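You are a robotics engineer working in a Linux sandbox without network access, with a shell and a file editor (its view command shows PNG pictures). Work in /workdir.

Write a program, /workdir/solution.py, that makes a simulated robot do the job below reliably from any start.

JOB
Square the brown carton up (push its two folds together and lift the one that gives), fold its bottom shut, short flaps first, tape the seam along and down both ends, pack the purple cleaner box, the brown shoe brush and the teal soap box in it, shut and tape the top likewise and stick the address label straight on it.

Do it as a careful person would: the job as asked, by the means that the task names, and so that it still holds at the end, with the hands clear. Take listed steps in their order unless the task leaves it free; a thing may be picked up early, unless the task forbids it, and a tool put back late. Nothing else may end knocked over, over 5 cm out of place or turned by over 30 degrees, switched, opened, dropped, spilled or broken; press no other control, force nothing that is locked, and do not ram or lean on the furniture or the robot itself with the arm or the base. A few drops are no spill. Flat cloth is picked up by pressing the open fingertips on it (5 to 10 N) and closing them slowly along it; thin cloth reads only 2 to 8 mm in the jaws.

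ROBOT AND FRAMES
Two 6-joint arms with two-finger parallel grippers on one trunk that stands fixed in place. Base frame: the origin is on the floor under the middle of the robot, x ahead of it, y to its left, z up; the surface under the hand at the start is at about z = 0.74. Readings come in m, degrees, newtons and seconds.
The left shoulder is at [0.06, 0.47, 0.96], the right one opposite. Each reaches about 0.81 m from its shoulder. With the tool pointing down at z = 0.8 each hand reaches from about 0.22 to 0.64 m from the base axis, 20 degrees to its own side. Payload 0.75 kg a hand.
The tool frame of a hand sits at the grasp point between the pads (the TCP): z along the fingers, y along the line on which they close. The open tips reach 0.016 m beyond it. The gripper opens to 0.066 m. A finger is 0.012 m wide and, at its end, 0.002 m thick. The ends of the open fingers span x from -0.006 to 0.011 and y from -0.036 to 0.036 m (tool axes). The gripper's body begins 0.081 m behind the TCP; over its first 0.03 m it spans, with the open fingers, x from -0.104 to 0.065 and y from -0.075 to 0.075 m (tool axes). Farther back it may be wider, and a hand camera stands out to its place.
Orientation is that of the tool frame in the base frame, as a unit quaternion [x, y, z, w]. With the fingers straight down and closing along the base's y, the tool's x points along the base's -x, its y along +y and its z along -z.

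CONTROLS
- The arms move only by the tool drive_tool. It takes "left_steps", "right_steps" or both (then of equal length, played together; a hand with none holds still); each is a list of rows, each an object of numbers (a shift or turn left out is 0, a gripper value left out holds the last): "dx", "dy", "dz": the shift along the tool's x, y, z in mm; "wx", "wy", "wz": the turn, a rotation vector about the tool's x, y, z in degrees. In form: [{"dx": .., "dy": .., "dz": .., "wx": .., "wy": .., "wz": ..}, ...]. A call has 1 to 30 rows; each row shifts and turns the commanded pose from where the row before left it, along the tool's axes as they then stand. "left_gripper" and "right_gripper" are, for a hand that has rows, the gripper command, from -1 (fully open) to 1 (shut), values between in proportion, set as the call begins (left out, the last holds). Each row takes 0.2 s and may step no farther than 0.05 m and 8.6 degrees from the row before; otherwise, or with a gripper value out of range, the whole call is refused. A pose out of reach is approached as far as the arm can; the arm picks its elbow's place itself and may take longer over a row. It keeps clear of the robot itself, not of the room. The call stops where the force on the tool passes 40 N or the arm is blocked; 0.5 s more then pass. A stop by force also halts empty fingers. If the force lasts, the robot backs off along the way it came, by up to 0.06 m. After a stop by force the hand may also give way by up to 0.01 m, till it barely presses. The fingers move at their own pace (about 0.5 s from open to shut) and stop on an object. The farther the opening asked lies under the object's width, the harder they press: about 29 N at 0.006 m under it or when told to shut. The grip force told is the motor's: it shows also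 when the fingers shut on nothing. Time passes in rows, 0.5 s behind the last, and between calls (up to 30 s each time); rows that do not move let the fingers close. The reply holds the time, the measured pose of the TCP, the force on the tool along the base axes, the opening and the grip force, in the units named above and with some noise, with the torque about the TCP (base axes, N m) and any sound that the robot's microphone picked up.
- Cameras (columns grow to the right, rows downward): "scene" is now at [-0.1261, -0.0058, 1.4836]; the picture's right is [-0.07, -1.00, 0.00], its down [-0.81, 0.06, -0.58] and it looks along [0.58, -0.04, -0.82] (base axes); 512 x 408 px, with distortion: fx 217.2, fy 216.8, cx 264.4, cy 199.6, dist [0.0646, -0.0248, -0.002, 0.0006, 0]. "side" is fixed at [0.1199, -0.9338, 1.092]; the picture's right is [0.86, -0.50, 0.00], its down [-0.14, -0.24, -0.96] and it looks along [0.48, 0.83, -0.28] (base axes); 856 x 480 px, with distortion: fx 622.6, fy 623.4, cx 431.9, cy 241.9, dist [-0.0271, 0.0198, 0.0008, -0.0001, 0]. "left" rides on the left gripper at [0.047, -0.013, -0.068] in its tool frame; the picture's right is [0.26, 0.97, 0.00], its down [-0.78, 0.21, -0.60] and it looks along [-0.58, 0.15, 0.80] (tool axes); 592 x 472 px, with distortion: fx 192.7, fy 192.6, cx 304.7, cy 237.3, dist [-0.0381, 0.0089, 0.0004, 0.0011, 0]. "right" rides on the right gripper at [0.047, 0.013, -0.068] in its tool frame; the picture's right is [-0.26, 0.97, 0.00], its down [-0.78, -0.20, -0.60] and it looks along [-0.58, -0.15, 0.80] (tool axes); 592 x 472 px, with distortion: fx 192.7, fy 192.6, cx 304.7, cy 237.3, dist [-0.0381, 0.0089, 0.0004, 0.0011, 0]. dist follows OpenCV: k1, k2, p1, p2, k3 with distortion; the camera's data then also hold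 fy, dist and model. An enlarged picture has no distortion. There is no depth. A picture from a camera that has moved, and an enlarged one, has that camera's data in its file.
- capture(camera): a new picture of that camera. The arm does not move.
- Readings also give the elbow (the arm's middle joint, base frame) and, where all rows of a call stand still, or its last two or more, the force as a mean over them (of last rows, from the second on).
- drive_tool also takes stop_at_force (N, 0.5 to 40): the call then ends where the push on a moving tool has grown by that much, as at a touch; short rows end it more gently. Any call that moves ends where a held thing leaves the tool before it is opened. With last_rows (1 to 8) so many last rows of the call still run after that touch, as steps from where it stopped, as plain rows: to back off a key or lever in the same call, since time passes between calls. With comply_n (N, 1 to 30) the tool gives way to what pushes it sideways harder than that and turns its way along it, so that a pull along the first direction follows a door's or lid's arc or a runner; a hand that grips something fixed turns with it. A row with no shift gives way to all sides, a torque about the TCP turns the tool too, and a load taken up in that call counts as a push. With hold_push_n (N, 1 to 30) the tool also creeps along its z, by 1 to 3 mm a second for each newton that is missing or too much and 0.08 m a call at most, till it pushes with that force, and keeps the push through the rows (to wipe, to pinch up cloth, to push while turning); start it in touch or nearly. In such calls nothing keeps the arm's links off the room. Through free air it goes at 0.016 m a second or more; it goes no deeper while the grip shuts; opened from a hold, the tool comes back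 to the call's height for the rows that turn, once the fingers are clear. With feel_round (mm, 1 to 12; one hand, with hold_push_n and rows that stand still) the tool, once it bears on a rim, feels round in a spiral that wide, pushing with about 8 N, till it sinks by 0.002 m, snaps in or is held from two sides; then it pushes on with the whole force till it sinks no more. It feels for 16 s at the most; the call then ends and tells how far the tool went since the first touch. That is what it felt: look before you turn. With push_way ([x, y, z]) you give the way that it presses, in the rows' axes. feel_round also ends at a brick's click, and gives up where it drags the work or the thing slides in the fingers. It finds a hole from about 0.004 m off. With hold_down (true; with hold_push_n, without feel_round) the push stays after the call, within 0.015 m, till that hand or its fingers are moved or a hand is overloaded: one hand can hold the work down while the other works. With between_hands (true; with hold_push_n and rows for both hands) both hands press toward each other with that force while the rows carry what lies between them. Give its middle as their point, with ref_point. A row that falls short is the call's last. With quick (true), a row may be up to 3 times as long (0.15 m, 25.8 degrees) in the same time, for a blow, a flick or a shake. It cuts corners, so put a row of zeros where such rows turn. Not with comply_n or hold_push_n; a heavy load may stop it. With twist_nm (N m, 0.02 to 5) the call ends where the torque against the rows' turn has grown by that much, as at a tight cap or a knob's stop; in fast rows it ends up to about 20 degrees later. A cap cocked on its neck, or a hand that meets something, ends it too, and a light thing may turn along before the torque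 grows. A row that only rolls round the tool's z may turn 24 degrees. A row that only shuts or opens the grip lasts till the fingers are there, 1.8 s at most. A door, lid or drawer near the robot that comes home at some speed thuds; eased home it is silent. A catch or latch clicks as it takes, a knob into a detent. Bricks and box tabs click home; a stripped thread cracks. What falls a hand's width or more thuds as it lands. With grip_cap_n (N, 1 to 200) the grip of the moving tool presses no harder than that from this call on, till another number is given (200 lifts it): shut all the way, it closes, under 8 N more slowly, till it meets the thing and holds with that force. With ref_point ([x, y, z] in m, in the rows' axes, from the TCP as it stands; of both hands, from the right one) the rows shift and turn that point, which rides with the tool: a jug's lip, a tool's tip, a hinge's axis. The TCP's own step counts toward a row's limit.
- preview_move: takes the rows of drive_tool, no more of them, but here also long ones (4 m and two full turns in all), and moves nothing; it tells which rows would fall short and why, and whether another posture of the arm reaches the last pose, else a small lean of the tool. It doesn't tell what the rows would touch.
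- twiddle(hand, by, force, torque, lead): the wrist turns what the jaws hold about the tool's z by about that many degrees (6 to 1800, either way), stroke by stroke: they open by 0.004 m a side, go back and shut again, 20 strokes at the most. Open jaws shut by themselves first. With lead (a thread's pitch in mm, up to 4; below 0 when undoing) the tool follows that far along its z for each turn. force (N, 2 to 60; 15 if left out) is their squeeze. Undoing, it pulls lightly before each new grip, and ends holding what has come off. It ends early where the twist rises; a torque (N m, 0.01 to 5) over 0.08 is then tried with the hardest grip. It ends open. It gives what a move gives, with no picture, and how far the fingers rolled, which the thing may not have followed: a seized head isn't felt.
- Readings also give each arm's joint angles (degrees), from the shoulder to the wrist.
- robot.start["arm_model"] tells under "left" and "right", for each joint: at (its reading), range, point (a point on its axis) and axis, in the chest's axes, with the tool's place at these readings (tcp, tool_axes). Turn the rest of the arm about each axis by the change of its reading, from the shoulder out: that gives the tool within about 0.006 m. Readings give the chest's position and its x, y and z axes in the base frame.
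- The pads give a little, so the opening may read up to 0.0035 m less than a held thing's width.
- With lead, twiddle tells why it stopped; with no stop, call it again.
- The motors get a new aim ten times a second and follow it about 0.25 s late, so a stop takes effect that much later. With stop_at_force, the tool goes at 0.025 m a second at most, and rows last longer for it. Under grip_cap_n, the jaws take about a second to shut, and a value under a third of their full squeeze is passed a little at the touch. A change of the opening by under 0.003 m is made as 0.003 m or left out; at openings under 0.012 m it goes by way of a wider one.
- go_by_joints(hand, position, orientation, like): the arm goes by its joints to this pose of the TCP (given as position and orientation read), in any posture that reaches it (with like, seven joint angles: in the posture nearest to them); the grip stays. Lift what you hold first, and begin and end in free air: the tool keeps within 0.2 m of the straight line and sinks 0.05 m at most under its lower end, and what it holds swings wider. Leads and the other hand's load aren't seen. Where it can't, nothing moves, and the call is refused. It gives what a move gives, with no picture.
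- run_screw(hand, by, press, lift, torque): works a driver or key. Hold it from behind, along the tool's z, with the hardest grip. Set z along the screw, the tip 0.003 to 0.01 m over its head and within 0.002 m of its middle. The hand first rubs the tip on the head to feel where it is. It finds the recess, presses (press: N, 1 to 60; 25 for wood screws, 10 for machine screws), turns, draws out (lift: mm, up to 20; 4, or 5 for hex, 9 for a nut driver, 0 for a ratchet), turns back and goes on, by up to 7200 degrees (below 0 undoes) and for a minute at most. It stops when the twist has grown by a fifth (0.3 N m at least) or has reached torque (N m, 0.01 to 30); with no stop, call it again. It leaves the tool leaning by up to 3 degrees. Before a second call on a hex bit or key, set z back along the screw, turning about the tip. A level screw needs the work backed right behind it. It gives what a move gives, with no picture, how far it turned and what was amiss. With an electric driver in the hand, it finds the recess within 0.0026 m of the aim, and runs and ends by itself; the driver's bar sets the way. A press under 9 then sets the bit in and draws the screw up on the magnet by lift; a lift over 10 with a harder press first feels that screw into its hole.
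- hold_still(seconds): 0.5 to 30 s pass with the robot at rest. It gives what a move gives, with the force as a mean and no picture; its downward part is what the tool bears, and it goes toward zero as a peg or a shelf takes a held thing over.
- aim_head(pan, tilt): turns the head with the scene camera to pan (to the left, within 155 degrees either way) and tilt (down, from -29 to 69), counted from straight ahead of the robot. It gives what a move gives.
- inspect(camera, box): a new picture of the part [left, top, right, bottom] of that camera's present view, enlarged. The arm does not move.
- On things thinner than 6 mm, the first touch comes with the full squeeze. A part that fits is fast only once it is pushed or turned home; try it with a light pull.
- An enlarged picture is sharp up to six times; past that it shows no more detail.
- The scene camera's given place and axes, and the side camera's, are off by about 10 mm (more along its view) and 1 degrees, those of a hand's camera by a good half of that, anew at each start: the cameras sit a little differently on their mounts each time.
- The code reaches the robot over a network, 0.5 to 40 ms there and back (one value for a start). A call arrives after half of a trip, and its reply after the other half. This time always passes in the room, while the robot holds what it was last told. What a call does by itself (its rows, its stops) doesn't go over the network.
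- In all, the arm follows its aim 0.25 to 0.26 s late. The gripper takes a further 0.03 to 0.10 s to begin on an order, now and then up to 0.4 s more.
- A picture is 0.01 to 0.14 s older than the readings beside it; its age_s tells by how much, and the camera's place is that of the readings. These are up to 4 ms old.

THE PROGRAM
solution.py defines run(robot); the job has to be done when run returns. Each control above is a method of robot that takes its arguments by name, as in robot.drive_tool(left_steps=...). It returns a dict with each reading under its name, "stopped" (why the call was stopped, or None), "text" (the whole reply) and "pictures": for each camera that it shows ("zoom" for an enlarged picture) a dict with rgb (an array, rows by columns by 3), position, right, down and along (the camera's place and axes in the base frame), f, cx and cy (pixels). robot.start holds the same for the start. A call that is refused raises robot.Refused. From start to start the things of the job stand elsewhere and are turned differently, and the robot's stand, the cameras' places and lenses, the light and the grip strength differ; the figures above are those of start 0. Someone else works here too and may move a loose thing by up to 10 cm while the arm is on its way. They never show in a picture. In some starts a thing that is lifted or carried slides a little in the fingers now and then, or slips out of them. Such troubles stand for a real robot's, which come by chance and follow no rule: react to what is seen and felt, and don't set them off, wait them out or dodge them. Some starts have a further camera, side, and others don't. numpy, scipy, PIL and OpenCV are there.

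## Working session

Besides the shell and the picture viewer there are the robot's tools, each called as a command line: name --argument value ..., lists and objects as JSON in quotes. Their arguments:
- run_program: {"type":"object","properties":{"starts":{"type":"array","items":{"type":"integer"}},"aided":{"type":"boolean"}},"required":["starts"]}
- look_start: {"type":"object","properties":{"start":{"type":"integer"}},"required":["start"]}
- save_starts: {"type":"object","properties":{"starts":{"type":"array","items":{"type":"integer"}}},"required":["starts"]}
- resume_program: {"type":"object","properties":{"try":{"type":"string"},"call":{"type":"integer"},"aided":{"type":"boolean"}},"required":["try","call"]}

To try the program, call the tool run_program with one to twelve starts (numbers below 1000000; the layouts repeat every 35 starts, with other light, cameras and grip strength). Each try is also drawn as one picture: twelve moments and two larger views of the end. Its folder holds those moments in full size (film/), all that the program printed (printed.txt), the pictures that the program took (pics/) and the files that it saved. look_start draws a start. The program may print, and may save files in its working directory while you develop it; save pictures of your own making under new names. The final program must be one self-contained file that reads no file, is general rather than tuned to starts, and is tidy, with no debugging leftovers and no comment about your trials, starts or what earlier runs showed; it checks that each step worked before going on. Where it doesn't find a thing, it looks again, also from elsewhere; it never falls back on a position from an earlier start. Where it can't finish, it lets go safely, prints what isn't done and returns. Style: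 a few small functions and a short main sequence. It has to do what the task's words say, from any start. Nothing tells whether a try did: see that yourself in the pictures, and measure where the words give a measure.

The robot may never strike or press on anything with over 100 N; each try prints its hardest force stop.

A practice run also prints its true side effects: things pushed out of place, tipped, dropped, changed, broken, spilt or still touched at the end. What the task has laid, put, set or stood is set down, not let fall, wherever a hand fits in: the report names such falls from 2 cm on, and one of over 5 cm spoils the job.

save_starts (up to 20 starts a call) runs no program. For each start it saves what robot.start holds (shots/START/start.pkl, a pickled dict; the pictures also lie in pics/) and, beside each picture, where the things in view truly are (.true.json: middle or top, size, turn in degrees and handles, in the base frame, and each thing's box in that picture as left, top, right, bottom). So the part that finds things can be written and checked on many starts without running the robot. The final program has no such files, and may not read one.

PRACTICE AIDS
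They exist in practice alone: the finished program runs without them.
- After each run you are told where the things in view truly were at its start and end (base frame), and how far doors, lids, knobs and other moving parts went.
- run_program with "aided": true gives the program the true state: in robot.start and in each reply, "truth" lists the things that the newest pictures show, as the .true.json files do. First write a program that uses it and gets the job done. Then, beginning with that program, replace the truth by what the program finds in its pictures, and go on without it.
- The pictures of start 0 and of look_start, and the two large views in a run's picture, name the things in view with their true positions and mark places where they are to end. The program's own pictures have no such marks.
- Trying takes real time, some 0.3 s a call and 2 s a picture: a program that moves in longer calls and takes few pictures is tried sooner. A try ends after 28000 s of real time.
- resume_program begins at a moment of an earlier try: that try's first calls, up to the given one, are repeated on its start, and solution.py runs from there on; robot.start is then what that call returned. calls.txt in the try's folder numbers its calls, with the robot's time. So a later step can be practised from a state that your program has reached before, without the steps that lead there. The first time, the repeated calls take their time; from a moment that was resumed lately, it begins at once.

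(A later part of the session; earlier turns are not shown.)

```bash
cd /workdir && cat src/g_job.py src/h_goods.py src/i_erect.py src/m_main.py
```

```text
# ------------------------------------------------------------------ the table and what stands on it

class Job:
    """The robot, and what is known of the things."""

    def __init__(self, robot):
        self.robot, self.rig = robot, Rig(robot)
        self.eyes = Eyes(self.rig)
        self.edge = self.clutter = self.label = self.gun = self.gun_place = self.carton = None
        self.goods = {}                     # those that still lie on the table
        self.put_back = None                # how to be rid of what the hands hold

    def find_carton(self, guess=None):
        self.carton = self.eyes.find(guess or self.carton)
        return self.carton

    def approach(self, thing, hover, **how):
        """Brings the hands to hover(thing) and returns the thing as seen then; follows it if it was moved."""
        for _ in range(4):
            self.rig.swing(hover(thing), **how)
            before, thing = thing, self.eyes.find(thing)
            if thing.is_at(before, .012, 8):
                return thing
        raise Failed(f"the {thing.name} does not stay put")

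    def obstacles(self, but):
        """Points on everything on the table but this thing."""
        carton = self.carton.flat() if isinstance(self.carton, Sleeve) else self.carton
        things = [thing for thing in (carton, *self.goods.values()) if thing.name != but.name]
        return np.vstack([self.clutter, self.label.with_feeder(), *(thing.points() for thing in things)])


def front_edge(view):
    """The x at which the table begins: there the mat begins, and is brighter than its own front face."""
    xs = np.arange(.17, .42, .003)
    grid = cuboid(xs, np.arange(-.44, .06, .02), (TABLE,))
    on_mat, light = (view.sample(image, grid).reshape(len(xs), -1) for image in (view.kind == MAT, view.light))
    first = xs[np.argmax(on_mat.mean(1) > .3)]
    level = np.percentile(light, 25, axis=1)
    return xs[2:-2][np.argmax((level[4:] - level[:-4]) * (np.abs(xs[2:-2] - first - .005) < .018))]


def clutter_in(view, edge):
    """Points over those parts of the left side of the table that are not bare."""
    covered = cv2.morphologyEx(1 - np.isin(view.kind, (MAT, PALE)).astype(np.uint8), cv2.MORPH_OPEN, disc(3))
    grid = cuboid(np.arange(edge + .02, .66, .01), np.arange(.2, .8, .01), (TABLE,))
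    return grid[(view.sample(covered, grid) > 0) & np.isin(view.sample(view.kind, grid), (TEAL, DARK, TAPE, RED))]


def survey(job):
    rig, eyes = job.rig, job.eyes
    calibrate_mount(eyes, RIGHT)
    for hand in SIDE:
        rig.jump(hand, REST[hand])
    rig.grip(dict.fromkeys(SIDE, OPEN))
    calibrate_mount(eyes, RIGHT)
    calibrate(rig, eyes)
    rig.swing(REST)
    left, middle, right = (eyes.look(vec(.45, y, TABLE), .44) for y in (.45, .1, -.33))
    job.edge = front_edge(right)
    job.clutter = clutter_in(left, job.edge) + UP * .04
    job.label = eyes.find(searched(middle, Label(.57, .1, 0), .25))
    job.goods = {good.name: eyes.find(searched(middle, good, .3)) for good in (CLEANER, BRUSH, SOAP)}
    job.gun = job.gun_place = eyes.find(searched(right, Gun(.45, -.45, 0), .3))
    job.find_carton(searched(right, Sleeve(.45, -.15, -90), .3))


def squaring_spot(job):
    """Where the flat carton lies well for both hands, clear of the gun."""
    gun = job.gun.points()
    for y in np.arange(-.11, .1, .01):
        spot = Sleeve(job.edge + .105, y, -90)
        hand = at_fold(spot, RIGHT, 35, .28, -.005)
        if spot.flat().distance(gun) > .025 and hand_clearance(hand, OPEN, gun) > .015:
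            break
    return spot


def work_spot(job, legs):
    """Where the carton stands on its top flaps or on its bottom: in reach of both hands, clear of the feeder."""
    obstacles = np.vstack([job.obstacles(job.carton), job.gun.points()])
    grip, axes = gun_in_tool(40, 0, 0, 0, .006)

    def margin(box):
        turning = spit(box, box.middle - TABLE, 0, .08) if legs else spit(box, .054, 180, .08)
        left = [turning[LEFT], spit(box, .195, 90, .066)[LEFT], folding(box, 100)[LEFT]]
        left += [on_long_flaps(box)[LEFT]] if legs else [packing_pose(box, good) for good in (CLEANER, SOAP)]
        right = [rolling(box, (grip + axes @ ROLLER, axes), *place) for place in ((.116, .026, 0), (-.14, .02, 68))]
        gun_lane = Thing(*box.at(.135)[:2], box.yaw, (.1, .08, 0))
        return min(.025, *(spare_reach(LEFT, pose) for pose in left), *(spare_reach(RIGHT, pose) for pose in right),
                   *(hand_clearance(pose, OPEN, obstacles) for pose in turning.values()), box.distance(obstacles) - .005,
                   legs + min(gun_lane.distance(obstacles), hand_clearance(label_pinch(job.label), .03, box.points())))

    yaws = np.arange(-12, np.interp(job.edge, (.23, .33), (-25, -34)), -4)
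    spots = [Box(job.edge + .108, y, yaw, legs=legs) for y in np.arange(-.11, .02, .02) for yaw in yaws]
    return max(spots, key=lambda box: margin(box) - abs(box.yaw + 20) * 2e-4 - abs(box.y + .05 + .03 * legs) * .02)


# ------------------------------------------------------------------ the goods

PACKING = {     # its place along and across the carton; the hand's lean and shift along it, and its tilt to the side
    CLEANER.name: ((0, -.041), (15, 0), 15),
    BRUSH.name: ((-.048, .017), (0, .016), 0),
    SOAP.name: ((.056, .017), (28, -.012), 0)}
CARRY = .15


def holding(good, lean, shift, tilt=0):
    """The left hand across one of the goods."""
    u = heading(good.yaw)[0]
    tips = good.at(shift, 0, TABLE + (.016 if good.size[2] > .04 else .006 + .008 * sin(lean)))
    return by_tip(tips, turn(-u * tilt) @ frame(tilted(u, lean), -u))


def opening_for(good):
    return min(good.size[1] + .018, OPEN)


def grasp_room(good, hold, obstacles):
    """The clearance of the open hand on its way down to this grasp; below 0 if it can't be had."""
    pose = holding(good, *hold)
    if not reachable(LEFT, pose) or not reachable(LEFT, leaning(LEFT, shifted(pose, UP * CARRY))):
        return -1.0
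    return min(hand_clearance(shifted(pose, UP * up), opening_for(good), obstacles) for up in (0, .025, .05))


def best_grasp(job, good, holds):
    """Of these holds, taken from either end, the first with enough room: its room, the thing so turned, the hold."""
    obstacles = job.obstacles(good)
    ends = [replace(good, yaw=wrap(good.yaw + 45 + half) - 45) for half in (0, 180)]
    ends.sort(key=lambda end: abs(end.yaw + 45))
    return max(((min(grasp_room(end, hold, obstacles), .005), end, hold) for hold in holds for end in ends),
               key=lambda grasp: grasp[0])


def any_grasp(job, good):
    shifts = (0, good.size[0] / 4, -good.size[0] / 4)
    return best_grasp(job, good, [(lean, shift) for shift in shifts for lean in (0, 15, 28)])


def take_good(job, good, choose):
    """Picks a thing up with the grasp that choose(thing) gives; returns the thing as it lay, and the hold."""
    rig = job.rig

    def hover(thing):
        _, end, hold = choose(thing)
        return raised({LEFT: holding(end, *hold)}, .11)

    job.goods[good.name] = job.approach(good, hover, jaws={LEFT: opening_for(good)})
    clearance, good, hold = choose(job.goods[good.name])
    if clearance < 0:
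        raise Failed(f"there is no room for the hand round the {good.name}")
    grasp = {LEFT: holding(good, *hold)}
    rig.swing(raised(grasp, .045), settle=True)
    rig.move(grasp, step=.015, settle=True)
    rig.take([LEFT], good.size[1] * .55, good.size[1] + .006)
    job.put_back = lambda: set_down(job, good, grasp)
    rig.move(raised(grasp, .04), raised(grasp, CARRY), step=.03)
    return good, hold


def set_down(job, good, place, slack=.018):
    rig = job.rig
    rig.swing(raised(place, CARRY))
    rig.move(raised(place, .035), step=.025, settle=True)
    rig.move(place, step=.006)
    if not rig.holds() or rig.lag(LEFT) > .02:
        raise Failed(f"the {good.name} did not get to its place")
    job.put_back = None
    rig.grip({LEFT: min(rig.width(LEFT) + slack, OPEN)})
    rig.move(backed(place, .05), raised(backed(place, .09), .07), step=.03)


def parking_spot(job, good, hold):
    """A free place to the left of the work, from which the thing can be taken for packing."""
    obstacles = job.obstacles(good)
    left_hand = Thing(*squaring_spot(job).at(-.21)[:2], 0, (.13, .21, 0))
    places = itertools.product(np.arange(job.edge + .05, .58, .02), np.arange(.26, .76, .01), (0, -90, 90))
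    for x, y, yaw in sorted(places, key=lambda p: math.hypot(p[0] - .4, p[1] - .25) + abs(p[2] + 45) / 3000):
        spot = replace(good, x=x, y=y, yaw=yaw)
        points = spot.points()
        if (np.all(points.min(0)[:2] > (job.edge + .025, .24)) and left_hand.distance(points) > 0
                and spot.distance(obstacles) > .03
                and min(grasp_room(spot, how, obstacles) for how in (hold, PACKING[good.name][1])) > .008):
            return spot
    raise Failed(f"there is no free place for the {good.name}")


def draw_out(job, good):
    """Draws a thing that the jaws can't get round away from the label feeder, with a fingertip on its top."""
    rig, away = job.rig, -heading(job.label.yaw)[0]

    def on_top(thing):
        return {LEFT: leaning(LEFT, by_tip(thing.at(z=TABLE + thing.size[2]), frame(tilted(-away, 13), away)))}

    good = job.approach(good, lambda thing: raised(backed(on_top(thing), .09), away * .02), jaws={LEFT: 0})
    rig.move(backed(on_top(good), .02), step=.02, settle=True)
    pressed = raised(on_top(good), rig.touch(on_top(good))[LEFT])
    drawn = raised(pressed, away * (.035 + good.size[0] / 2))
    rig.move(pushing(pressed, -7 * UP), pushing(drawn, -7 * UP), step=.01)
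    rig.move(raised(drawn, .12))
    job.goods[good.name] = job.eyes.find(good.moved(away * .05))


def park(job, name):
    good = job.goods[name] = job.eyes.find(job.goods[name])
    if any_grasp(job, good)[0] < .002:
        draw_out(job, good)
    good, hold = take_good(job, job.goods[name], lambda thing: any_grasp(job, thing))
    spot = parking_spot(job, good, hold)
    set_down(job, good, raised({LEFT: holding(spot, *hold)}, .001))
    job.goods[name] = spot


def clear_table(job):
    """Moves the goods out of the way of the carton, the most accessible first."""
    waiting = list(job.goods)
    while waiting:
        name = max(waiting, key=lambda name: any_grasp(job, job.goods[name])[0])
        attempt(job, park, name)
        waiting.remove(name)


def packing_pose(box, good):
    (along, across), hold, tilt = PACKING[good.name]
    spot = replace(good, x=box.at(along, across)[0], y=box.at(along, across)[1], yaw=box.yaw)
    return shifted(holding(spot, *hold, tilt), UP * (.01 + .02 * sin(tilt)))


def pack(job, name):
    hold = PACKING[name][1]
    job.goods[name] = job.eyes.find(job.goods[name])
    if best_grasp(job, job.goods[name], [hold])[0] < .002:
        park(job, name)
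    good, _ = take_good(job, job.goods[name], lambda thing: best_grasp(job, thing, [hold]))
    job.rig.move(raised({LEFT: job.rig.goal(LEFT)}, .05))
    set_down(job, good, {LEFT: leaning(LEFT, packing_pose(job.find_carton(), good), .598)}, slack=.009)
    del job.goods[name]


# ------------------------------------------------------------------ squaring the carton and standing it up

def both(pose_of):
    return {hand: pose_of(hand) for hand in SIDE}


def pressing_flat(sleeve):
    u, v = heading(sleeve.yaw)
    return {RIGHT: leaning(RIGHT, by_tip(sleeve.at(.085, 0, TABLE + .013), frame(-UP, -v)))}


def slide_flat(job):
    """Slides the flat carton to where both folds are free, with the open fingertips pressed on it."""
    rig, spot = job.rig, squaring_spot(job)
    for _ in range(4):
        if job.find_carton().is_at(spot, .012, 8):
            return
        sleeve = job.approach(job.carton, lambda s: raised(pressing_flat(s), .1), jaws={RIGHT: OPEN})
        clear_of_feeder = replace(sleeve.toward(spot, .3), x=spot.x + (sleeve.x - spot.x) * .3)
        rig.move(raised(pressing_flat(sleeve), .025))
        lift = rig.touch(pressing_flat(sleeve))[RIGHT]
        rig.move(*(pushing(raised(pressing_flat(s), lift), -10 * UP) for s in (sleeve, clear_of_feeder, spot)), step=.015)
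        rig.move(raised(pressing_flat(spot), .14))
        job.carton = spot
    if not job.find_carton().is_at(spot, .025, 10):
        raise Failed("the flat carton does not slide to its place")


def at_fold(sleeve, hand, tilt, along, height):
    """The shut left fingers, or the lower of the open right ones, pointing at a fold of the lying carton."""
    u, v = heading(sleeve.yaw)
    R = frame(tilted(SIDE[hand] * u, tilt), -v)
    return by_tip(sleeve.at(along, 0, TABLE + height) + R[:, 1] * (OPEN / 2 if hand == RIGHT else 0), R)


def shearing(sleeve, shear, lift, slack=0.0):
    """The left hand as a stop at one fold, and the right one on the arc of the fold that gives."""
    tilt, along, height = (np.interp(shear, (18, 40, 60, 90, 100, 108, 124), values) for values in (
        (40, 40, 45, 62, 62, 62, 62), (-.104, -.109, -.114, -.114, -.12, -.17, -.28),
        (.002, .002, .004, .03, .03, .07, .14)))
    radius, press = np.interp(shear, (15, 60), (.15, .146)) + slack, np.interp(shear, (15, 40, 70), (.01, .006, .002))
    return {LEFT: at_fold(sleeve, LEFT, tilt, along - slack, height + lift[LEFT]),
            RIGHT: at_fold(sleeve, RIGHT, 35, HALF_LENGTH + radius * cos(shear) - press,
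                           .004 + radius * sin(shear) + lift[RIGHT])}


def beside_folds(sleeve, height):
    return {LEFT: at_fold(sleeve, LEFT, 40, -.128, height), RIGHT: at_fold(sleeve, RIGHT, 35, .278, height)}


def square_up(job):
    """Pushes the folds together, lifts the right one, and bends the carton past square, as it springs back."""
    rig = job.rig
    if job.find_carton(replace(job.carton, shear=job.carton.shear + 1)).shear < 12:
        job.carton = replace(job.carton, shear=2)
        slide_flat(job)
    sleeve = job.approach(job.carton, lambda s: beside_folds(s, .1), jaws={LEFT: 0, RIGHT: OPEN})
    rig.move(beside_folds(sleeve, .025))
    lift, first = rig.touch(beside_folds(sleeve, 0)), min(sleeve.shear, 80)
    rig.move(beside_folds(sleeve, .012 + .15 * sin(first - 2)) | {LEFT: beside_folds(sleeve, .01)[LEFT]}, step=.02)
    rig.move(shearing(sleeve, first, lift, .02), step=.015, settle=True)
    rig.move(*(shearing(sleeve, first + more, lift) for more in (0, 5, 10, 16, 23)), step=.007)
    if rig.lag(LEFT) + rig.lag(RIGHT) > .026:
        raise Failed("the folds do not give")
    job.carton = replace(sleeve, shear=60)
    rig.move(*(shearing(sleeve, shear, lift) for shear in range(36, 141, 8) if shear > first + 23), step=.018)
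    rig.wait(12)
    rig.move(*({RIGHT: shearing(sleeve, shear, lift, slack)[RIGHT]} for shear, slack in (
        (128, .014), (115, .024), (100, .03), (85, .04), (65, .09))), step=.025)
    if not 80 < job.find_carton(replace(sleeve, shear=90)).shear < 104:
        raise Failed("the carton is not square")


def pinching(pivot, yaw, upright, dip, back=0.0):
    """Both hands on the short bottom flaps of the carton, turned up so far about the far edge of its front wall."""
    u, v, up = (rot_z(yaw) @ rot_x(-upright)).T
    middle, way = pivot - v * (HALF_TUBE + .095 + back) + up * (.079 + back), v * cos(dip) - up * sin(dip)
    return both(lambda hand: by_tip(middle - SIDE[hand] * u * .112, frame(way + SIDE[hand] * u * .2, -up)))


def far_edge(sleeve):
    return sleeve.at(HALF_WIDTH * cos(sleeve.shear), HALF_TUBE)


def standing(sleeve, spot, dip, part):
    """The hands part of the way to standing the carton at this spot; it rocks upright from there."""
    pivot = far_edge(sleeve) * (1 - part) + spot.at(0, -.079) * part + UP * .025
    return pinching(pivot, sleeve.toward(spot, part).yaw, 79 * part, dip)


def best_dip(sleeve, spot):
    """How steeply the hands are to point down: enough to keep off the robot's platform, and within their reach."""
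    def margin(dip):
        poses = [*pinching(far_edge(sleeve), sleeve.yaw, 0, dip).items(), *standing(sleeve, spot, dip, 1).items()]
        return min(.012, *(min(off_platform(pose), spare_reach(hand, pose)) for hand, pose in poses))

    return max(range(24, 66, 2), key=margin)


def stand_up(job):
    """Stands the carton on its top flaps."""
    rig, spot = job.rig, Box(job.edge + .105, 0, -90)

    def before_flaps(sleeve, back):
        return pinching(far_edge(sleeve), sleeve.yaw, 0, best_dip(sleeve, spot), back)

    rig.move({hand: shifted(pose, UP * max(0, 1.0 - pose[0][2])) for hand, pose in rig.goals().items()})
    sleeve = job.approach(job.carton, lambda s: raised(before_flaps(s, .035), .12), jaws=dict.fromkeys(SIDE, .04))
    rig.move(before_flaps(sleeve, .035), settle=True)
    rig.move(before_flaps(sleeve, 0), step=.012, settle=True)
    rig.take(SIDE, .001, .008)
    dip = best_dip(sleeve, spot)
    path = [standing(sleeve, spot, dip, part) for part in np.linspace(0, 1, 7)]
    job.put_back = lambda: rig.move(path[0], raised(path[0], -.02), step=.02)
    rig.move(*path, step=.025, settle=True)
    rig.move(raised(path[-1], -.025), step=.005)
    job.put_back = None
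    rig.grip(dict.fromkeys(SIDE, .04))
    rig.move(raised(path[-1], .045), step=.02)
    job.find_carton(spot)


# ------------------------------------------------------------------ the job

TRIES = 4


def let_go(job):
    """Sets down what the hands hold, and takes them out of the way."""
    rig = job.rig
    put_back, job.put_back = job.put_back, None
    moves = [put_back] if put_back and rig.holds() else []
    moves += [lambda: rig.grip({hand: min(rig.width(hand) + .015, OPEN) for hand in SIDE}),
              lambda: rig.move(backed(rig.goals(), .04), step=.02),
              lambda: rig.move({hand: leaning(hand, (vec(*p[:2], max(p[2], 1.03)), R)) for hand, (p, R) in rig.goals().items()}),
              lambda: rig.jump(LEFT, READY[LEFT]), lambda: rig.jump(RIGHT, READY[RIGHT])]
    for move in moves:
        try:
            move()
        except (Failed, job.robot.Refused) as trouble:
            print(f"While letting go: {trouble}")


def attempt(job, step, *arguments):
    """Does a step, with a few more tries if it fails."""
    for _ in range(TRIES):
        try:
            return step(job, *arguments)
        except (Failed, job.robot.Refused) as trouble:
            print(f"{step.__name__}: {trouble}")
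            let_go(job)
    raise GaveUp


def seal_bottom(job):
    shut_bottom(job)
    tape(job)


def seal_top(job):
    shut_top(job)
    tape(job)


STEPS = [("look the table over", survey), ("clear the work place", clear_table),
         ("square the carton up", square_up), ("stand it on its top flaps", stand_up),
         ("fold the short bottom flaps", crease_bottom), ("turn it to the gun", turn_to_work),
         ("shut and tape the bottom", seal_bottom), ("turn it over", turn_over), ("open the top", open_top),
         *((f"pack the {name}", pack, name) for name in PACKING),
         ("fold the short top flaps", crease_top), ("shut and tape the top", seal_top),
         ("stick the label on", stick_label)]


def run(robot):
    job = Job(robot)
    for number, (_, step, *arguments) in enumerate(STEPS):
        try:
            attempt(job, step, *arguments)
        except GaveUp:
            print("Not done: " + "; ".join(name for name, *_ in STEPS[number:]))
            return
    for hand in SIDE:
        job.rig.jump(hand, READY[hand])
```

```bash
cd /workdir && cat src/j_fold.py src/k_tape.py src/l_label.py
```

```text
# ------------------------------------------------------------------ folding, turning and opening the flaps

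SHORT, LONG = {LEFT: "near", RIGHT: "far"}, {LEFT: "left", RIGHT: "right"}


def cradle(box, flap, angle, radius, off, tilt):
    """The upper of two open fingers on a flap; the lower one is outside the wall."""
    point, inward = box.on_flap(flap, angle, radius, off)
    x = np.cross(UP, inward)
    return by_tip(point - (inward * cos(tilt) + UP * sin(tilt)) * OPEN / 2, frame(tilted(inward, tilt), -x * np.sign(x[0])))


def outward(box, waypoint, by, flaps=LONG):
    """A waypoint with each hand shifted away from its flap's side of the carton."""
    return {hand: shifted(pose, -box.on_flap(flaps[hand], 0, 0, 0)[1] * by) for hand, pose in waypoint.items()}


def creasing(box, angle):
    radius, off, tilt = (np.interp(angle, (0, 60, 90, 120, 152), values) for values in (
        (.052, .045, .042, .045, .054), (.005, .005, .001, -.003, -.014), (40, 37, 35, 31, 27)))
    return both(lambda hand: cradle(box, SHORT[hand], angle, radius, off, tilt))


def crease_bottom(job):
    """Folds both short flaps far into the carton at once, so that they stay shut and it does not tip."""
    rig = job.rig
    rig.move(outward(job.carton, rig.goals(), .05, SHORT), jaws=dict.fromkeys(SIDE, OPEN))
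    box = job.approach(job.carton, lambda b: raised(outward(b, creasing(b, -15), .025, SHORT), .06))
    rig.move(creasing(box, -15), settle=True)
    rig.move(*(creasing(box, angle) for angle in np.linspace(0, 152, 9)), step=.015)
    jammed = max(map(rig.lag, SIDE)) > .03
    rig.wait(9)
    out = creasing(box, 90)
    rig.move(creasing(box, 130), creasing(box, 100), raised(out, .03), raised(outward(box, out, .04, SHORT), .14),
             step=.03)
    job.find_carton(replace(box, near=95, far=95))
    if jammed:
        raise Failed("the short flaps did not fold in")


def on_long_flaps(box):
    """Both hands pinching the upright long flaps from above."""
    u = heading(box.yaw)[0]
    return {LEFT: by_tip(box.at(-.05, .077, box.middle + .096), frame(tilted(u, 32), -u)),
            RIGHT: by_tip(box.at(.05, -.077, box.middle + .096), frame(-UP, u))}


def turn_to_work(job):
    """Carries the carton to the work spot and turns its seam to where the gun can follow it."""
    rig, spot = job.rig, work_spot(job, legs=True)
    if job.find_carton().is_at(spot, .015, 7):
        return
    box = job.approach(job.carton, lambda b: raised(on_long_flaps(b), .06), jaws=dict.fromkeys(SIDE, .04), settle=True)
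    rig.move(on_long_flaps(box), step=.02, settle=True)
    rig.take(SIDE, .001, .008)
    job.put_back = lambda: rig.move(raised(rig.goals(), -.015), step=.006)
    rig.move(*(raised(on_long_flaps(box.toward(spot, part)), .018) for part in np.linspace(0, 1, 8)), step=.025,
             settle=True)
    rig.move(raised(on_long_flaps(spot), .001), step=.006)
    job.put_back = None
    rig.grip(dict.fromkeys(SIDE, .04))
    rig.move(raised(on_long_flaps(spot), .06), step=.025)
    if not job.find_carton(box.toward(spot, 1)).is_at(spot, .025, 10):
        raise Failed("the carton is not at the work spot")


def folding(box, angle, hands=SIDE, radius=None):
    """The hands on the long flaps; at 90 and beyond they hold them shut."""
    radius = radius or np.interp(angle, (20, 60, 90), (.058, .042, .03))
    off = np.interp(angle, (90, 100), (.005, -.012))
    return {hand: cradle(box, LONG[hand], min(angle, 90), radius, off, np.interp(angle, (0, 70), (45, 38)))
            for hand in hands}


def hold_shut(job, box):
    """Presses both long flaps shut; then the right hand leaves and the left one stays."""
    rig = job.rig
    rig.move(folding(box, 75), folding(box, 90), folding(box, 100), step=.01)
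    if max(map(rig.lag, SIDE)) > .026:
        raise Failed("the long flaps do not shut")
    rig.wait(5)
    rig.move(folding(box, 70, [RIGHT]), folding(box, 30, [RIGHT], .09), backed(folding(box, 30, [RIGHT], .09), .06))
    job.find_carton(replace(box, near=90, far=90, left=90, right=50))


def shut_bottom(job):
    rig = job.rig
    rig.move(outward(job.carton, rig.goals(), .05), jaws=dict.fromkeys(SIDE, OPEN))
    box = job.approach(job.carton, lambda b: folding(b, -30, radius=.15))
    rig.move(folding(box, -18), settle=True)
    rig.move(*(folding(box, angle) for angle in (5, 20, 40, 60)), step=.013)
    hold_shut(job, box)


def spit(box, height, angle, half):
    """Both open hands end-on against the long walls, with the carton turned over by this angle."""
    w = heading(box.yaw)[1]
    middle = box.at(z=TABLE + height) - turn(-w * angle) @ UP * .016

    def pose(hand):
        x = turn(-w * (angle + 15 * SIDE[hand])) @ UP
        lean = 11 * x[2]
        return by_tip(middle + SIDE[hand] * w * half, frame(-SIDE[hand] * w * cos(lean) - x * sin(lean), x))

    return both(pose)


def squeezing(box, height, angle):
    w, touching = heading(box.yaw)[1], spit(box, height, angle, .079)
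    return both(lambda hand: pushing(touching, -SIDE[hand] * w * 15)[hand])


def turn_over(job):
    """Squeezes the carton between the hands and rolls it onto its taped bottom."""
    if not job.carton.legs:
        return
    rig, spot, height = job.rig, work_spot(job, legs=False), job.carton.middle - TABLE
    box = job.approach(job.carton, lambda b: spit(b, height + .1, 0, .115), jaws=dict.fromkeys(SIDE, OPEN))
    rig.move(spit(box, height, 0, .1), settle=True)
    rig.move(squeezing(box, height, 0), step=.006)
    angles = np.linspace(0, 180, 13)
    heights = np.interp(angles, (0, 25, 110, 145, 180), (.145, .195, .195, .16, .09))
    rig.move(*(squeezing(box.toward(spot, min(1, angle / 70)), height, angle) for angle, height in zip(angles, heights)),
             step=.02)
    job.carton = spot
    with suppress(Stopped):
        rig.move(squeezing(spot, .072, 180), step=.015)
        rig.move(squeezing(spot, .056, 180), step=.004)
    rig.move(spit(spot, .056, 180, .092), spit(spot, .13, 180, .098), spit(spot, .2, 180, .12), step=.025)
    job.find_carton(spot)


def spreading(box, angle):
    def pose(hand):
        point, inward = box.on_flap(LONG[hand], angle, .05, np.interp(angle, (-50, 0), (-.006, -.036)))
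        return by_tip(point - SIDE[hand] * heading(box.yaw)[0] * .02, frame(tilted(inward, 20), inward))

    return both(pose)


def open_top(job):
    """Bends both long top flaps outward, to let the hand in."""
    rig = job.rig
    box = job.approach(job.carton, lambda b: raised(spreading(b, 0), .07), jaws=dict.fromkeys(SIDE, 0))
    rig.move(spreading(box, 0), settle=True)
    rig.move(*(spreading(box, angle) for angle in np.linspace(0, -95, 8)), step=.018)
    rig.wait(3)
    rig.move(spreading(box, -60), raised(spreading(box, -50), .12))
    rig.swing({RIGHT: (vec(.3, box.y - .3, 1.0), DOWN)})
    box = job.find_carton(replace(box, left=-45, right=-45))
    if max(box.left, box.right) > -25:
        raise Failed("the long flaps did not stay open")


def on_short_flaps(box, angle):
    """The shut fingers on the short top flaps, each hand leaning to its own side."""
    w, off = heading(box.yaw)[1], np.interp(angle, (60, 115), (.005, -.002))

    def pose(hand, tilt, off):
        point, inward = box.on_flap(SHORT[hand], angle, .052, off)
        x = SIDE[hand] * w
        return leaning(hand, by_tip(point, frame(tilted(inward, tilt) * cos(20) - x * sin(20), x)))

    return {LEFT: pose(LEFT, np.interp(angle, (0, 90), (35, 28)), off),
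            RIGHT: pose(RIGHT, 0, off + np.interp(angle, (0, 60), (.008, 0)))}


def crease_top(job):
    rig = job.rig
    box = job.approach(job.carton, lambda b: raised(outward(b, on_short_flaps(b, -15), .02, SHORT), .06),
                       jaws=dict.fromkeys(SIDE, 0))
    rig.move(on_short_flaps(box, -15), settle=True)
    rig.move(*(on_short_flaps(box, angle) for angle in np.linspace(0, 115, 7)), step=.015)
    rig.wait(6)
    rig.move(on_short_flaps(box, 90), raised(on_short_flaps(box, 80), .06), step=.03)
    box = job.find_carton(replace(box, near=68, far=68))
    if min(box.near, box.far) < 35:
        raise Failed("the short flaps did not fold in")


def wedge(box):
    """The open right hand holding both short top flaps down: one with its far tip, one with its near finger."""
    u, w = heading(box.yaw)
    R = turn(u * 8) @ frame(tilted(u, 28), w)
    pose = by_tip(box.at(.055, -.025, box.middle + .044) - R[:, 1] * np.sign(R[:, 1] @ u) * OPEN / 2, R)
    return {RIGHT: rolled_within(RIGHT, pose, -163, 0)}


def shut_top(job):
    """Folds the left long flap over the short ones while they are held down, then the right one."""
    rig, box = job.rig, job.find_carton()
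    rig.move(outward(box, outward(box, raised(rig.goals(), .02), .04), .02, SHORT))
    rig.swing(folding(box, -55, [LEFT], .17), jaws={LEFT: OPEN})
    box = job.approach(box, lambda b: raised(wedge(b), .07), jaws={RIGHT: OPEN})
    rig.move(folding(box, -72, [LEFT], .11) | raised(wedge(box), .04), settle=True)
    rig.move(raised(wedge(box), -.006), step=.008)
    rig.move(*(folding(box, angle, [LEFT]) for angle in (-60, -40, -20, 0, 20, 40, 55)), step=.016)
    rig.move(*(outward(box, backed(wedge(box), back), out) for back, out in ((.06, .01), (.13, .05))), step=.025)
    rig.swing(folding(box, -45, [RIGHT], .17))
    rig.move(folding(box, -72, [RIGHT], .11))
    rig.move(*(folding(box, angle, [RIGHT]) for angle in (-60, -40, -20, 0, 20, 40, 55)), step=.02)
    hold_shut(job, box)


# ------------------------------------------------------------------ taping

def on_handle(gun, angle=0, reach=ROLLER[0] - GUN_GRIP[0]):
    """The right hand on the gun's handle, with the handle raised by this angle about the nose."""
    grip = GUN_GRIP + vec(ROLLER[0] - GUN_GRIP[0] - reach * cos(angle), 0, GUN_HEIGHT + reach * sin(angle))
    return {RIGHT: rolled_within(RIGHT, (gun.place(grip), rot_z(gun.yaw) @ rot_x(180)), -167, 167)}


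def rolling(box, held, along, height, lean, across=0.0):
    """The right hand's pose with the roller at this place over the top, and the handle leant toward the robot."""
    u, w = heading(box.yaw)
    nose = tilted(u, lean)
    R = np.column_stack([nose, np.cross(-w, nose), -w]) @ held[1].T
    return box.at(along, across, box.top + height) - R @ held[0], R


def see_gun(job):
    return held_gun(job.eyes.from_hand(RIGHT), job.rig.pose(RIGHT))


def take_gun(job):
    rig = job.rig
    gun = job.gun = job.approach(job.gun, lambda g: raised(on_handle(g), .15), jaws={RIGHT: .055})
    rig.swing(raised(on_handle(gun), .12))
    rig.move(raised(on_handle(gun), .04), settle=True)
    rig.move(on_handle(gun), step=.015, settle=True)
    rig.take([RIGHT], .016, .03)
    job.put_back = lambda: lay_gun_down(job)
    rig.move(*(on_handle(gun, angle) for angle in (15, 30, 45)), raised(on_handle(gun, 40), .1), step=.025)


def lay_gun_down(job):
    """Sets the gun's nose where it lay, and lowers the handle about it."""
    rig, place = job.rig, job.gun_place
    job.put_back, job.gun = None, place
    rig.swing(raised(on_handle(place, 40), .07), see_gun(job)[0])
    ahead, _, below = see_gun(job)[0]
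    angle, reach = math.degrees(math.atan2(below, ahead)), math.hypot(ahead, below)
    rig.move(raised(on_handle(place, angle, reach), .03), settle=True)
    with suppress(Stopped):
        rig.move(*(raised(on_handle(place, angle * part, reach), .003) for part in (1, .5, 0)), step=.01)
    rig.grip({RIGHT: .055})
    rig.move(raised(on_handle(place, 0, reach), .16), step=.03)


class Strip:
    """Leads the roller over a shut carton, from its far end toward the robot."""

    def __init__(self, job):
        self.job, self.rig, self.held = job, job.rig, see_gun(job)

    def pose(self, along, height, lean, across=0.0):
        """The handle leans more than asked where the reach calls for it."""
        for more in range(0, 20, 2):
            pose = rolling(self.job.carton, self.held, along, height, lean + more, across)
            if along < 0 or np.linalg.norm(to_wrist(RIGHT, pose)) < .597:
                break
        return {RIGHT: leaning(RIGHT, pose, .599)}

    def roll(self, *places, step=.007, settle=False):
        """Returns whether tape was heard to come off the roll."""
        self.rig.heard.clear()
        self.rig.move(*(self.pose(*place) for place in places), step=step, settle=settle)
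        return "rip" in self.rig.heard

    def line_up(self):
        pose = self.rig.pose(RIGHT)
        self.held = lined_up(self.job.eyes.look(pose[0] + pose[1] @ self.held[0] * .3, .22), pose, self.held)

    def hover(self, *place):
        """Brings the roller to a place in free air, and makes up for how the gun has shifted in the jaws."""
        self.rig.swing(self.pose(*place), self.held[0])
        self.held = see_gun(self.job)
        self.line_up()
        self.roll(place, step=.03, settle=True)

    def tack(self):
        """Shuts the right flap with the roller and holds both flaps with a short piece, torn off upward."""
        self.hover(.045, .13, 0, -.02)
        self.hover(.045, .075, 0, -.017)
        stuck = self.roll((.045, .04, 0, -.015), (.045, -.01, 0, -.008), (-.005, -.01, 0, -.006), step=.008)
        self.roll((0, .15, 0), step=.025)
        return stuck

    def far_end(self, deeper):
        self.hover(.15, .06, 0)
        self.roll((.147, -.035, -4), step=.035, settle=True)
        stuck = self.roll((.093 - deeper, -.035, -8), (.093 - deeper, -.008, -8))
        self.roll((.116, .002, -5), (.116, .03, 0))
        return stuck

    def seam(self):
        """The arm gives way sideways as it presses; that is measured and made up for as the roller goes."""
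        self.hover(.098, .035, 0)
        give, w = .006, heading(self.job.carton.yaw)[1]
        for along in np.linspace(.098, -.1, 5):
            self.roll((along, -.009, 0, -give), step=.008)
            self.line_up()
            (p, R), (goal, aimed) = self.rig.pose(RIGHT), self.rig.goal(RIGHT)
            give = np.clip((p - goal + (R - aimed) @ self.held[0]) @ w, 0, .012)
        self.roll((-.1, .03, 0), step=.012)

    def near_end(self, deeper):
        self.hover(-.11, .04, 68)
        self.roll((-.14, .02, 68), (-.14, -.008, 68), step=.01)
        self.roll((-.098 + deeper, -.006, 70))
        self.roll((-.15, -.006, 70), step=.012)

    def tear_off(self):
        """Draws the tape over the blade, and takes the gun out of the head camera's way."""
        self.rig.move(raised({RIGHT: self.rig.goal(RIGHT)}, .14), step=.025)
        self.held = see_gun(self.job)
        self.rig.swing(self.pose(0, .15, 0, -.16), self.held[0])
        self.held = see_gun(self.job)


def bare_places(job):
    """Which of the seam and the near end show no tape: it is redder than the card beside it."""
    box = job.carton
    view = job.eyes.look(box.at(z=box.top), .2)
    redness = np.where(view.light > .15, view.hue[..., 0], np.nan)

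    def shows(along, height, *acrosses):
        return view.sample(redness, np.array([box.at(along, across, box.top + height) for across in acrosses]))

    def bare(along, height):
        card = np.nanmedian(np.append(shows(along, height, -.06, -.05, .05, .06), HUES[CARD][0]))
        return np.median(shows(along, height, -.007, -.004, .004, .007)) < card + .05

    places = {"seam": [(along, 0) for along in np.linspace(-.096, .096, 17)], "near end": [(-.114, -.02)]}
    return {name for name, points in places.items() if any(bare(*point) for point in points)}


def tape(job):
    """Tapes the seam and both ends of the carton, which the left hand holds."""
    rig = job.rig
    take_gun(job)
    job.find_carton()
    strip = Strip(job)
    if not (strip.tack() or strip.tack()):
        raise Failed("the tape does not take")
    job.find_carton(replace(job.carton, right=90))
    bare = {"far end", "seam", "near end"}
    for deeper in (0, .004, .008, .012):
        if "far end" in bare and strip.far_end(deeper):
            bare.remove("far end")
        if "seam" in bare:
            strip.seam()
        if "near end" in bare:
            strip.near_end(deeper)
        strip.tear_off()
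        job.find_carton()
        bare = bare & {"far end"} | bare_places(job)
        if not bare:
            break
    lay_gun_down(job)
    lifted = raised({LEFT: rig.goal(LEFT)}, .035)
    rig.move(lifted, raised(backed(lifted, .07), .02), step=.02)
    if bare:
        raise Failed("no tape on the " + " and the ".join(sorted(bare)))


# ------------------------------------------------------------------ the label

PINCHED = .037                              # from the label's middle to the fingertips


def label_pinch(label, dip=24, z=None):
    """The left fingers above and below the label's near edge, coming from the left and dipping with the label."""
    along, across = heading(label.yaw)
    R = turn(across * dip) @ frame(heading(label.yaw - 45)[0], heading(label.yaw - 135)[0])
    return by_tip(label.at(-PINCHED, 0, z or TABLE + label.size[2]), R)


def take_label(job):
    rig = job.rig
    rig.jump(LEFT, shifted(label_pinch(job.label), vec(-.08, .08, .2)), flipped=True)
    label = job.label = job.approach(job.label, lambda l: raised(backed({LEFT: label_pinch(l)}, .06), .09),
                                     jaws={LEFT: .024})
    pinch, back = {LEFT: label_pinch(label)}, -heading(label.yaw)[0]
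    rig.move(backed(pinch, .035), settle=True)
    rig.move(pinch, step=.008, settle=True)
    rig.grip({LEFT: 0})
    rig.move(raised(pinch, back * .03 + UP * .012), raised(pinch, back * .07 + UP * .07), step=.01)
    rig.move(raised(pinch, back * .08 + UP * .19))


def laying(spot, height):
    """The hand on the arc by which the label, free end first, comes down on its place."""
    forward_by = .011 + .06 - math.sqrt(.06 ** 2 - min(height, .048) ** 2)
    pose = label_pinch(spot, 58, TABLE + spot.size[2] + .017 + height)
    return {LEFT: shifted(pose, heading(spot.yaw)[0] * forward_by)}


def dabbing(spot, along, height):
    u, w = heading(spot.yaw)
    return {RIGHT: leaning(RIGHT, by_tip(spot.at(along, 0, TABLE + spot.size[2] + height), frame(tilted(w, 22), -u)))}


def label_spot(box):
    return Label(*box.at(0, -.04)[:2], box.yaw, (.09, .06, box.top - TABLE))


def stick_label(job):
    """Lays the label on the top, beside the seam and along it, and presses it down."""
    rig = job.rig
    take_label(job)
    rig.jump(LEFT, laying(label_spot(job.carton), .16)[LEFT])
    box = job.approach(job.carton, lambda b: laying(label_spot(b), .11) | backed(dabbing(label_spot(b), .04, 0), .14),
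                       jaws={RIGHT: 0})
    spot = label_spot(box)
    rig.move(laying(spot, .065), settle=True)
    rig.move(*(laying(spot, height) for height in (.048, .04, .03, .02, .01, 0)), step=.006)
    rig.move(dabbing(spot, .03, .015), settle=True)
    rig.move(pushing(dabbing(spot, .03, -.002), -8 * UP), step=.005)
    rig.grip({LEFT: .012})
    rig.move(backed(laying(spot, 0), .04), step=.008)
    rig.move(raised(backed(laying(spot, 0), .1), heading(box.yaw)[1] * .15 + UP * .05))
    for along in (0, -.03):
        rig.move(dabbing(spot, along + .03, .012), dabbing(spot, along, .012), step=.02)
        rig.move(pushing(dabbing(spot, along, -.002), -8 * UP), step=.006)
    rig.move(dabbing(spot, -.03, .02), backed(dabbing(spot, -.03, .05), .16))
    box, label = job.find_carton(), job.eyes.find(spot)
    if not label.is_at(label_spot(box), .04, 8):
        raise Failed("the label is not straight on the top")
```

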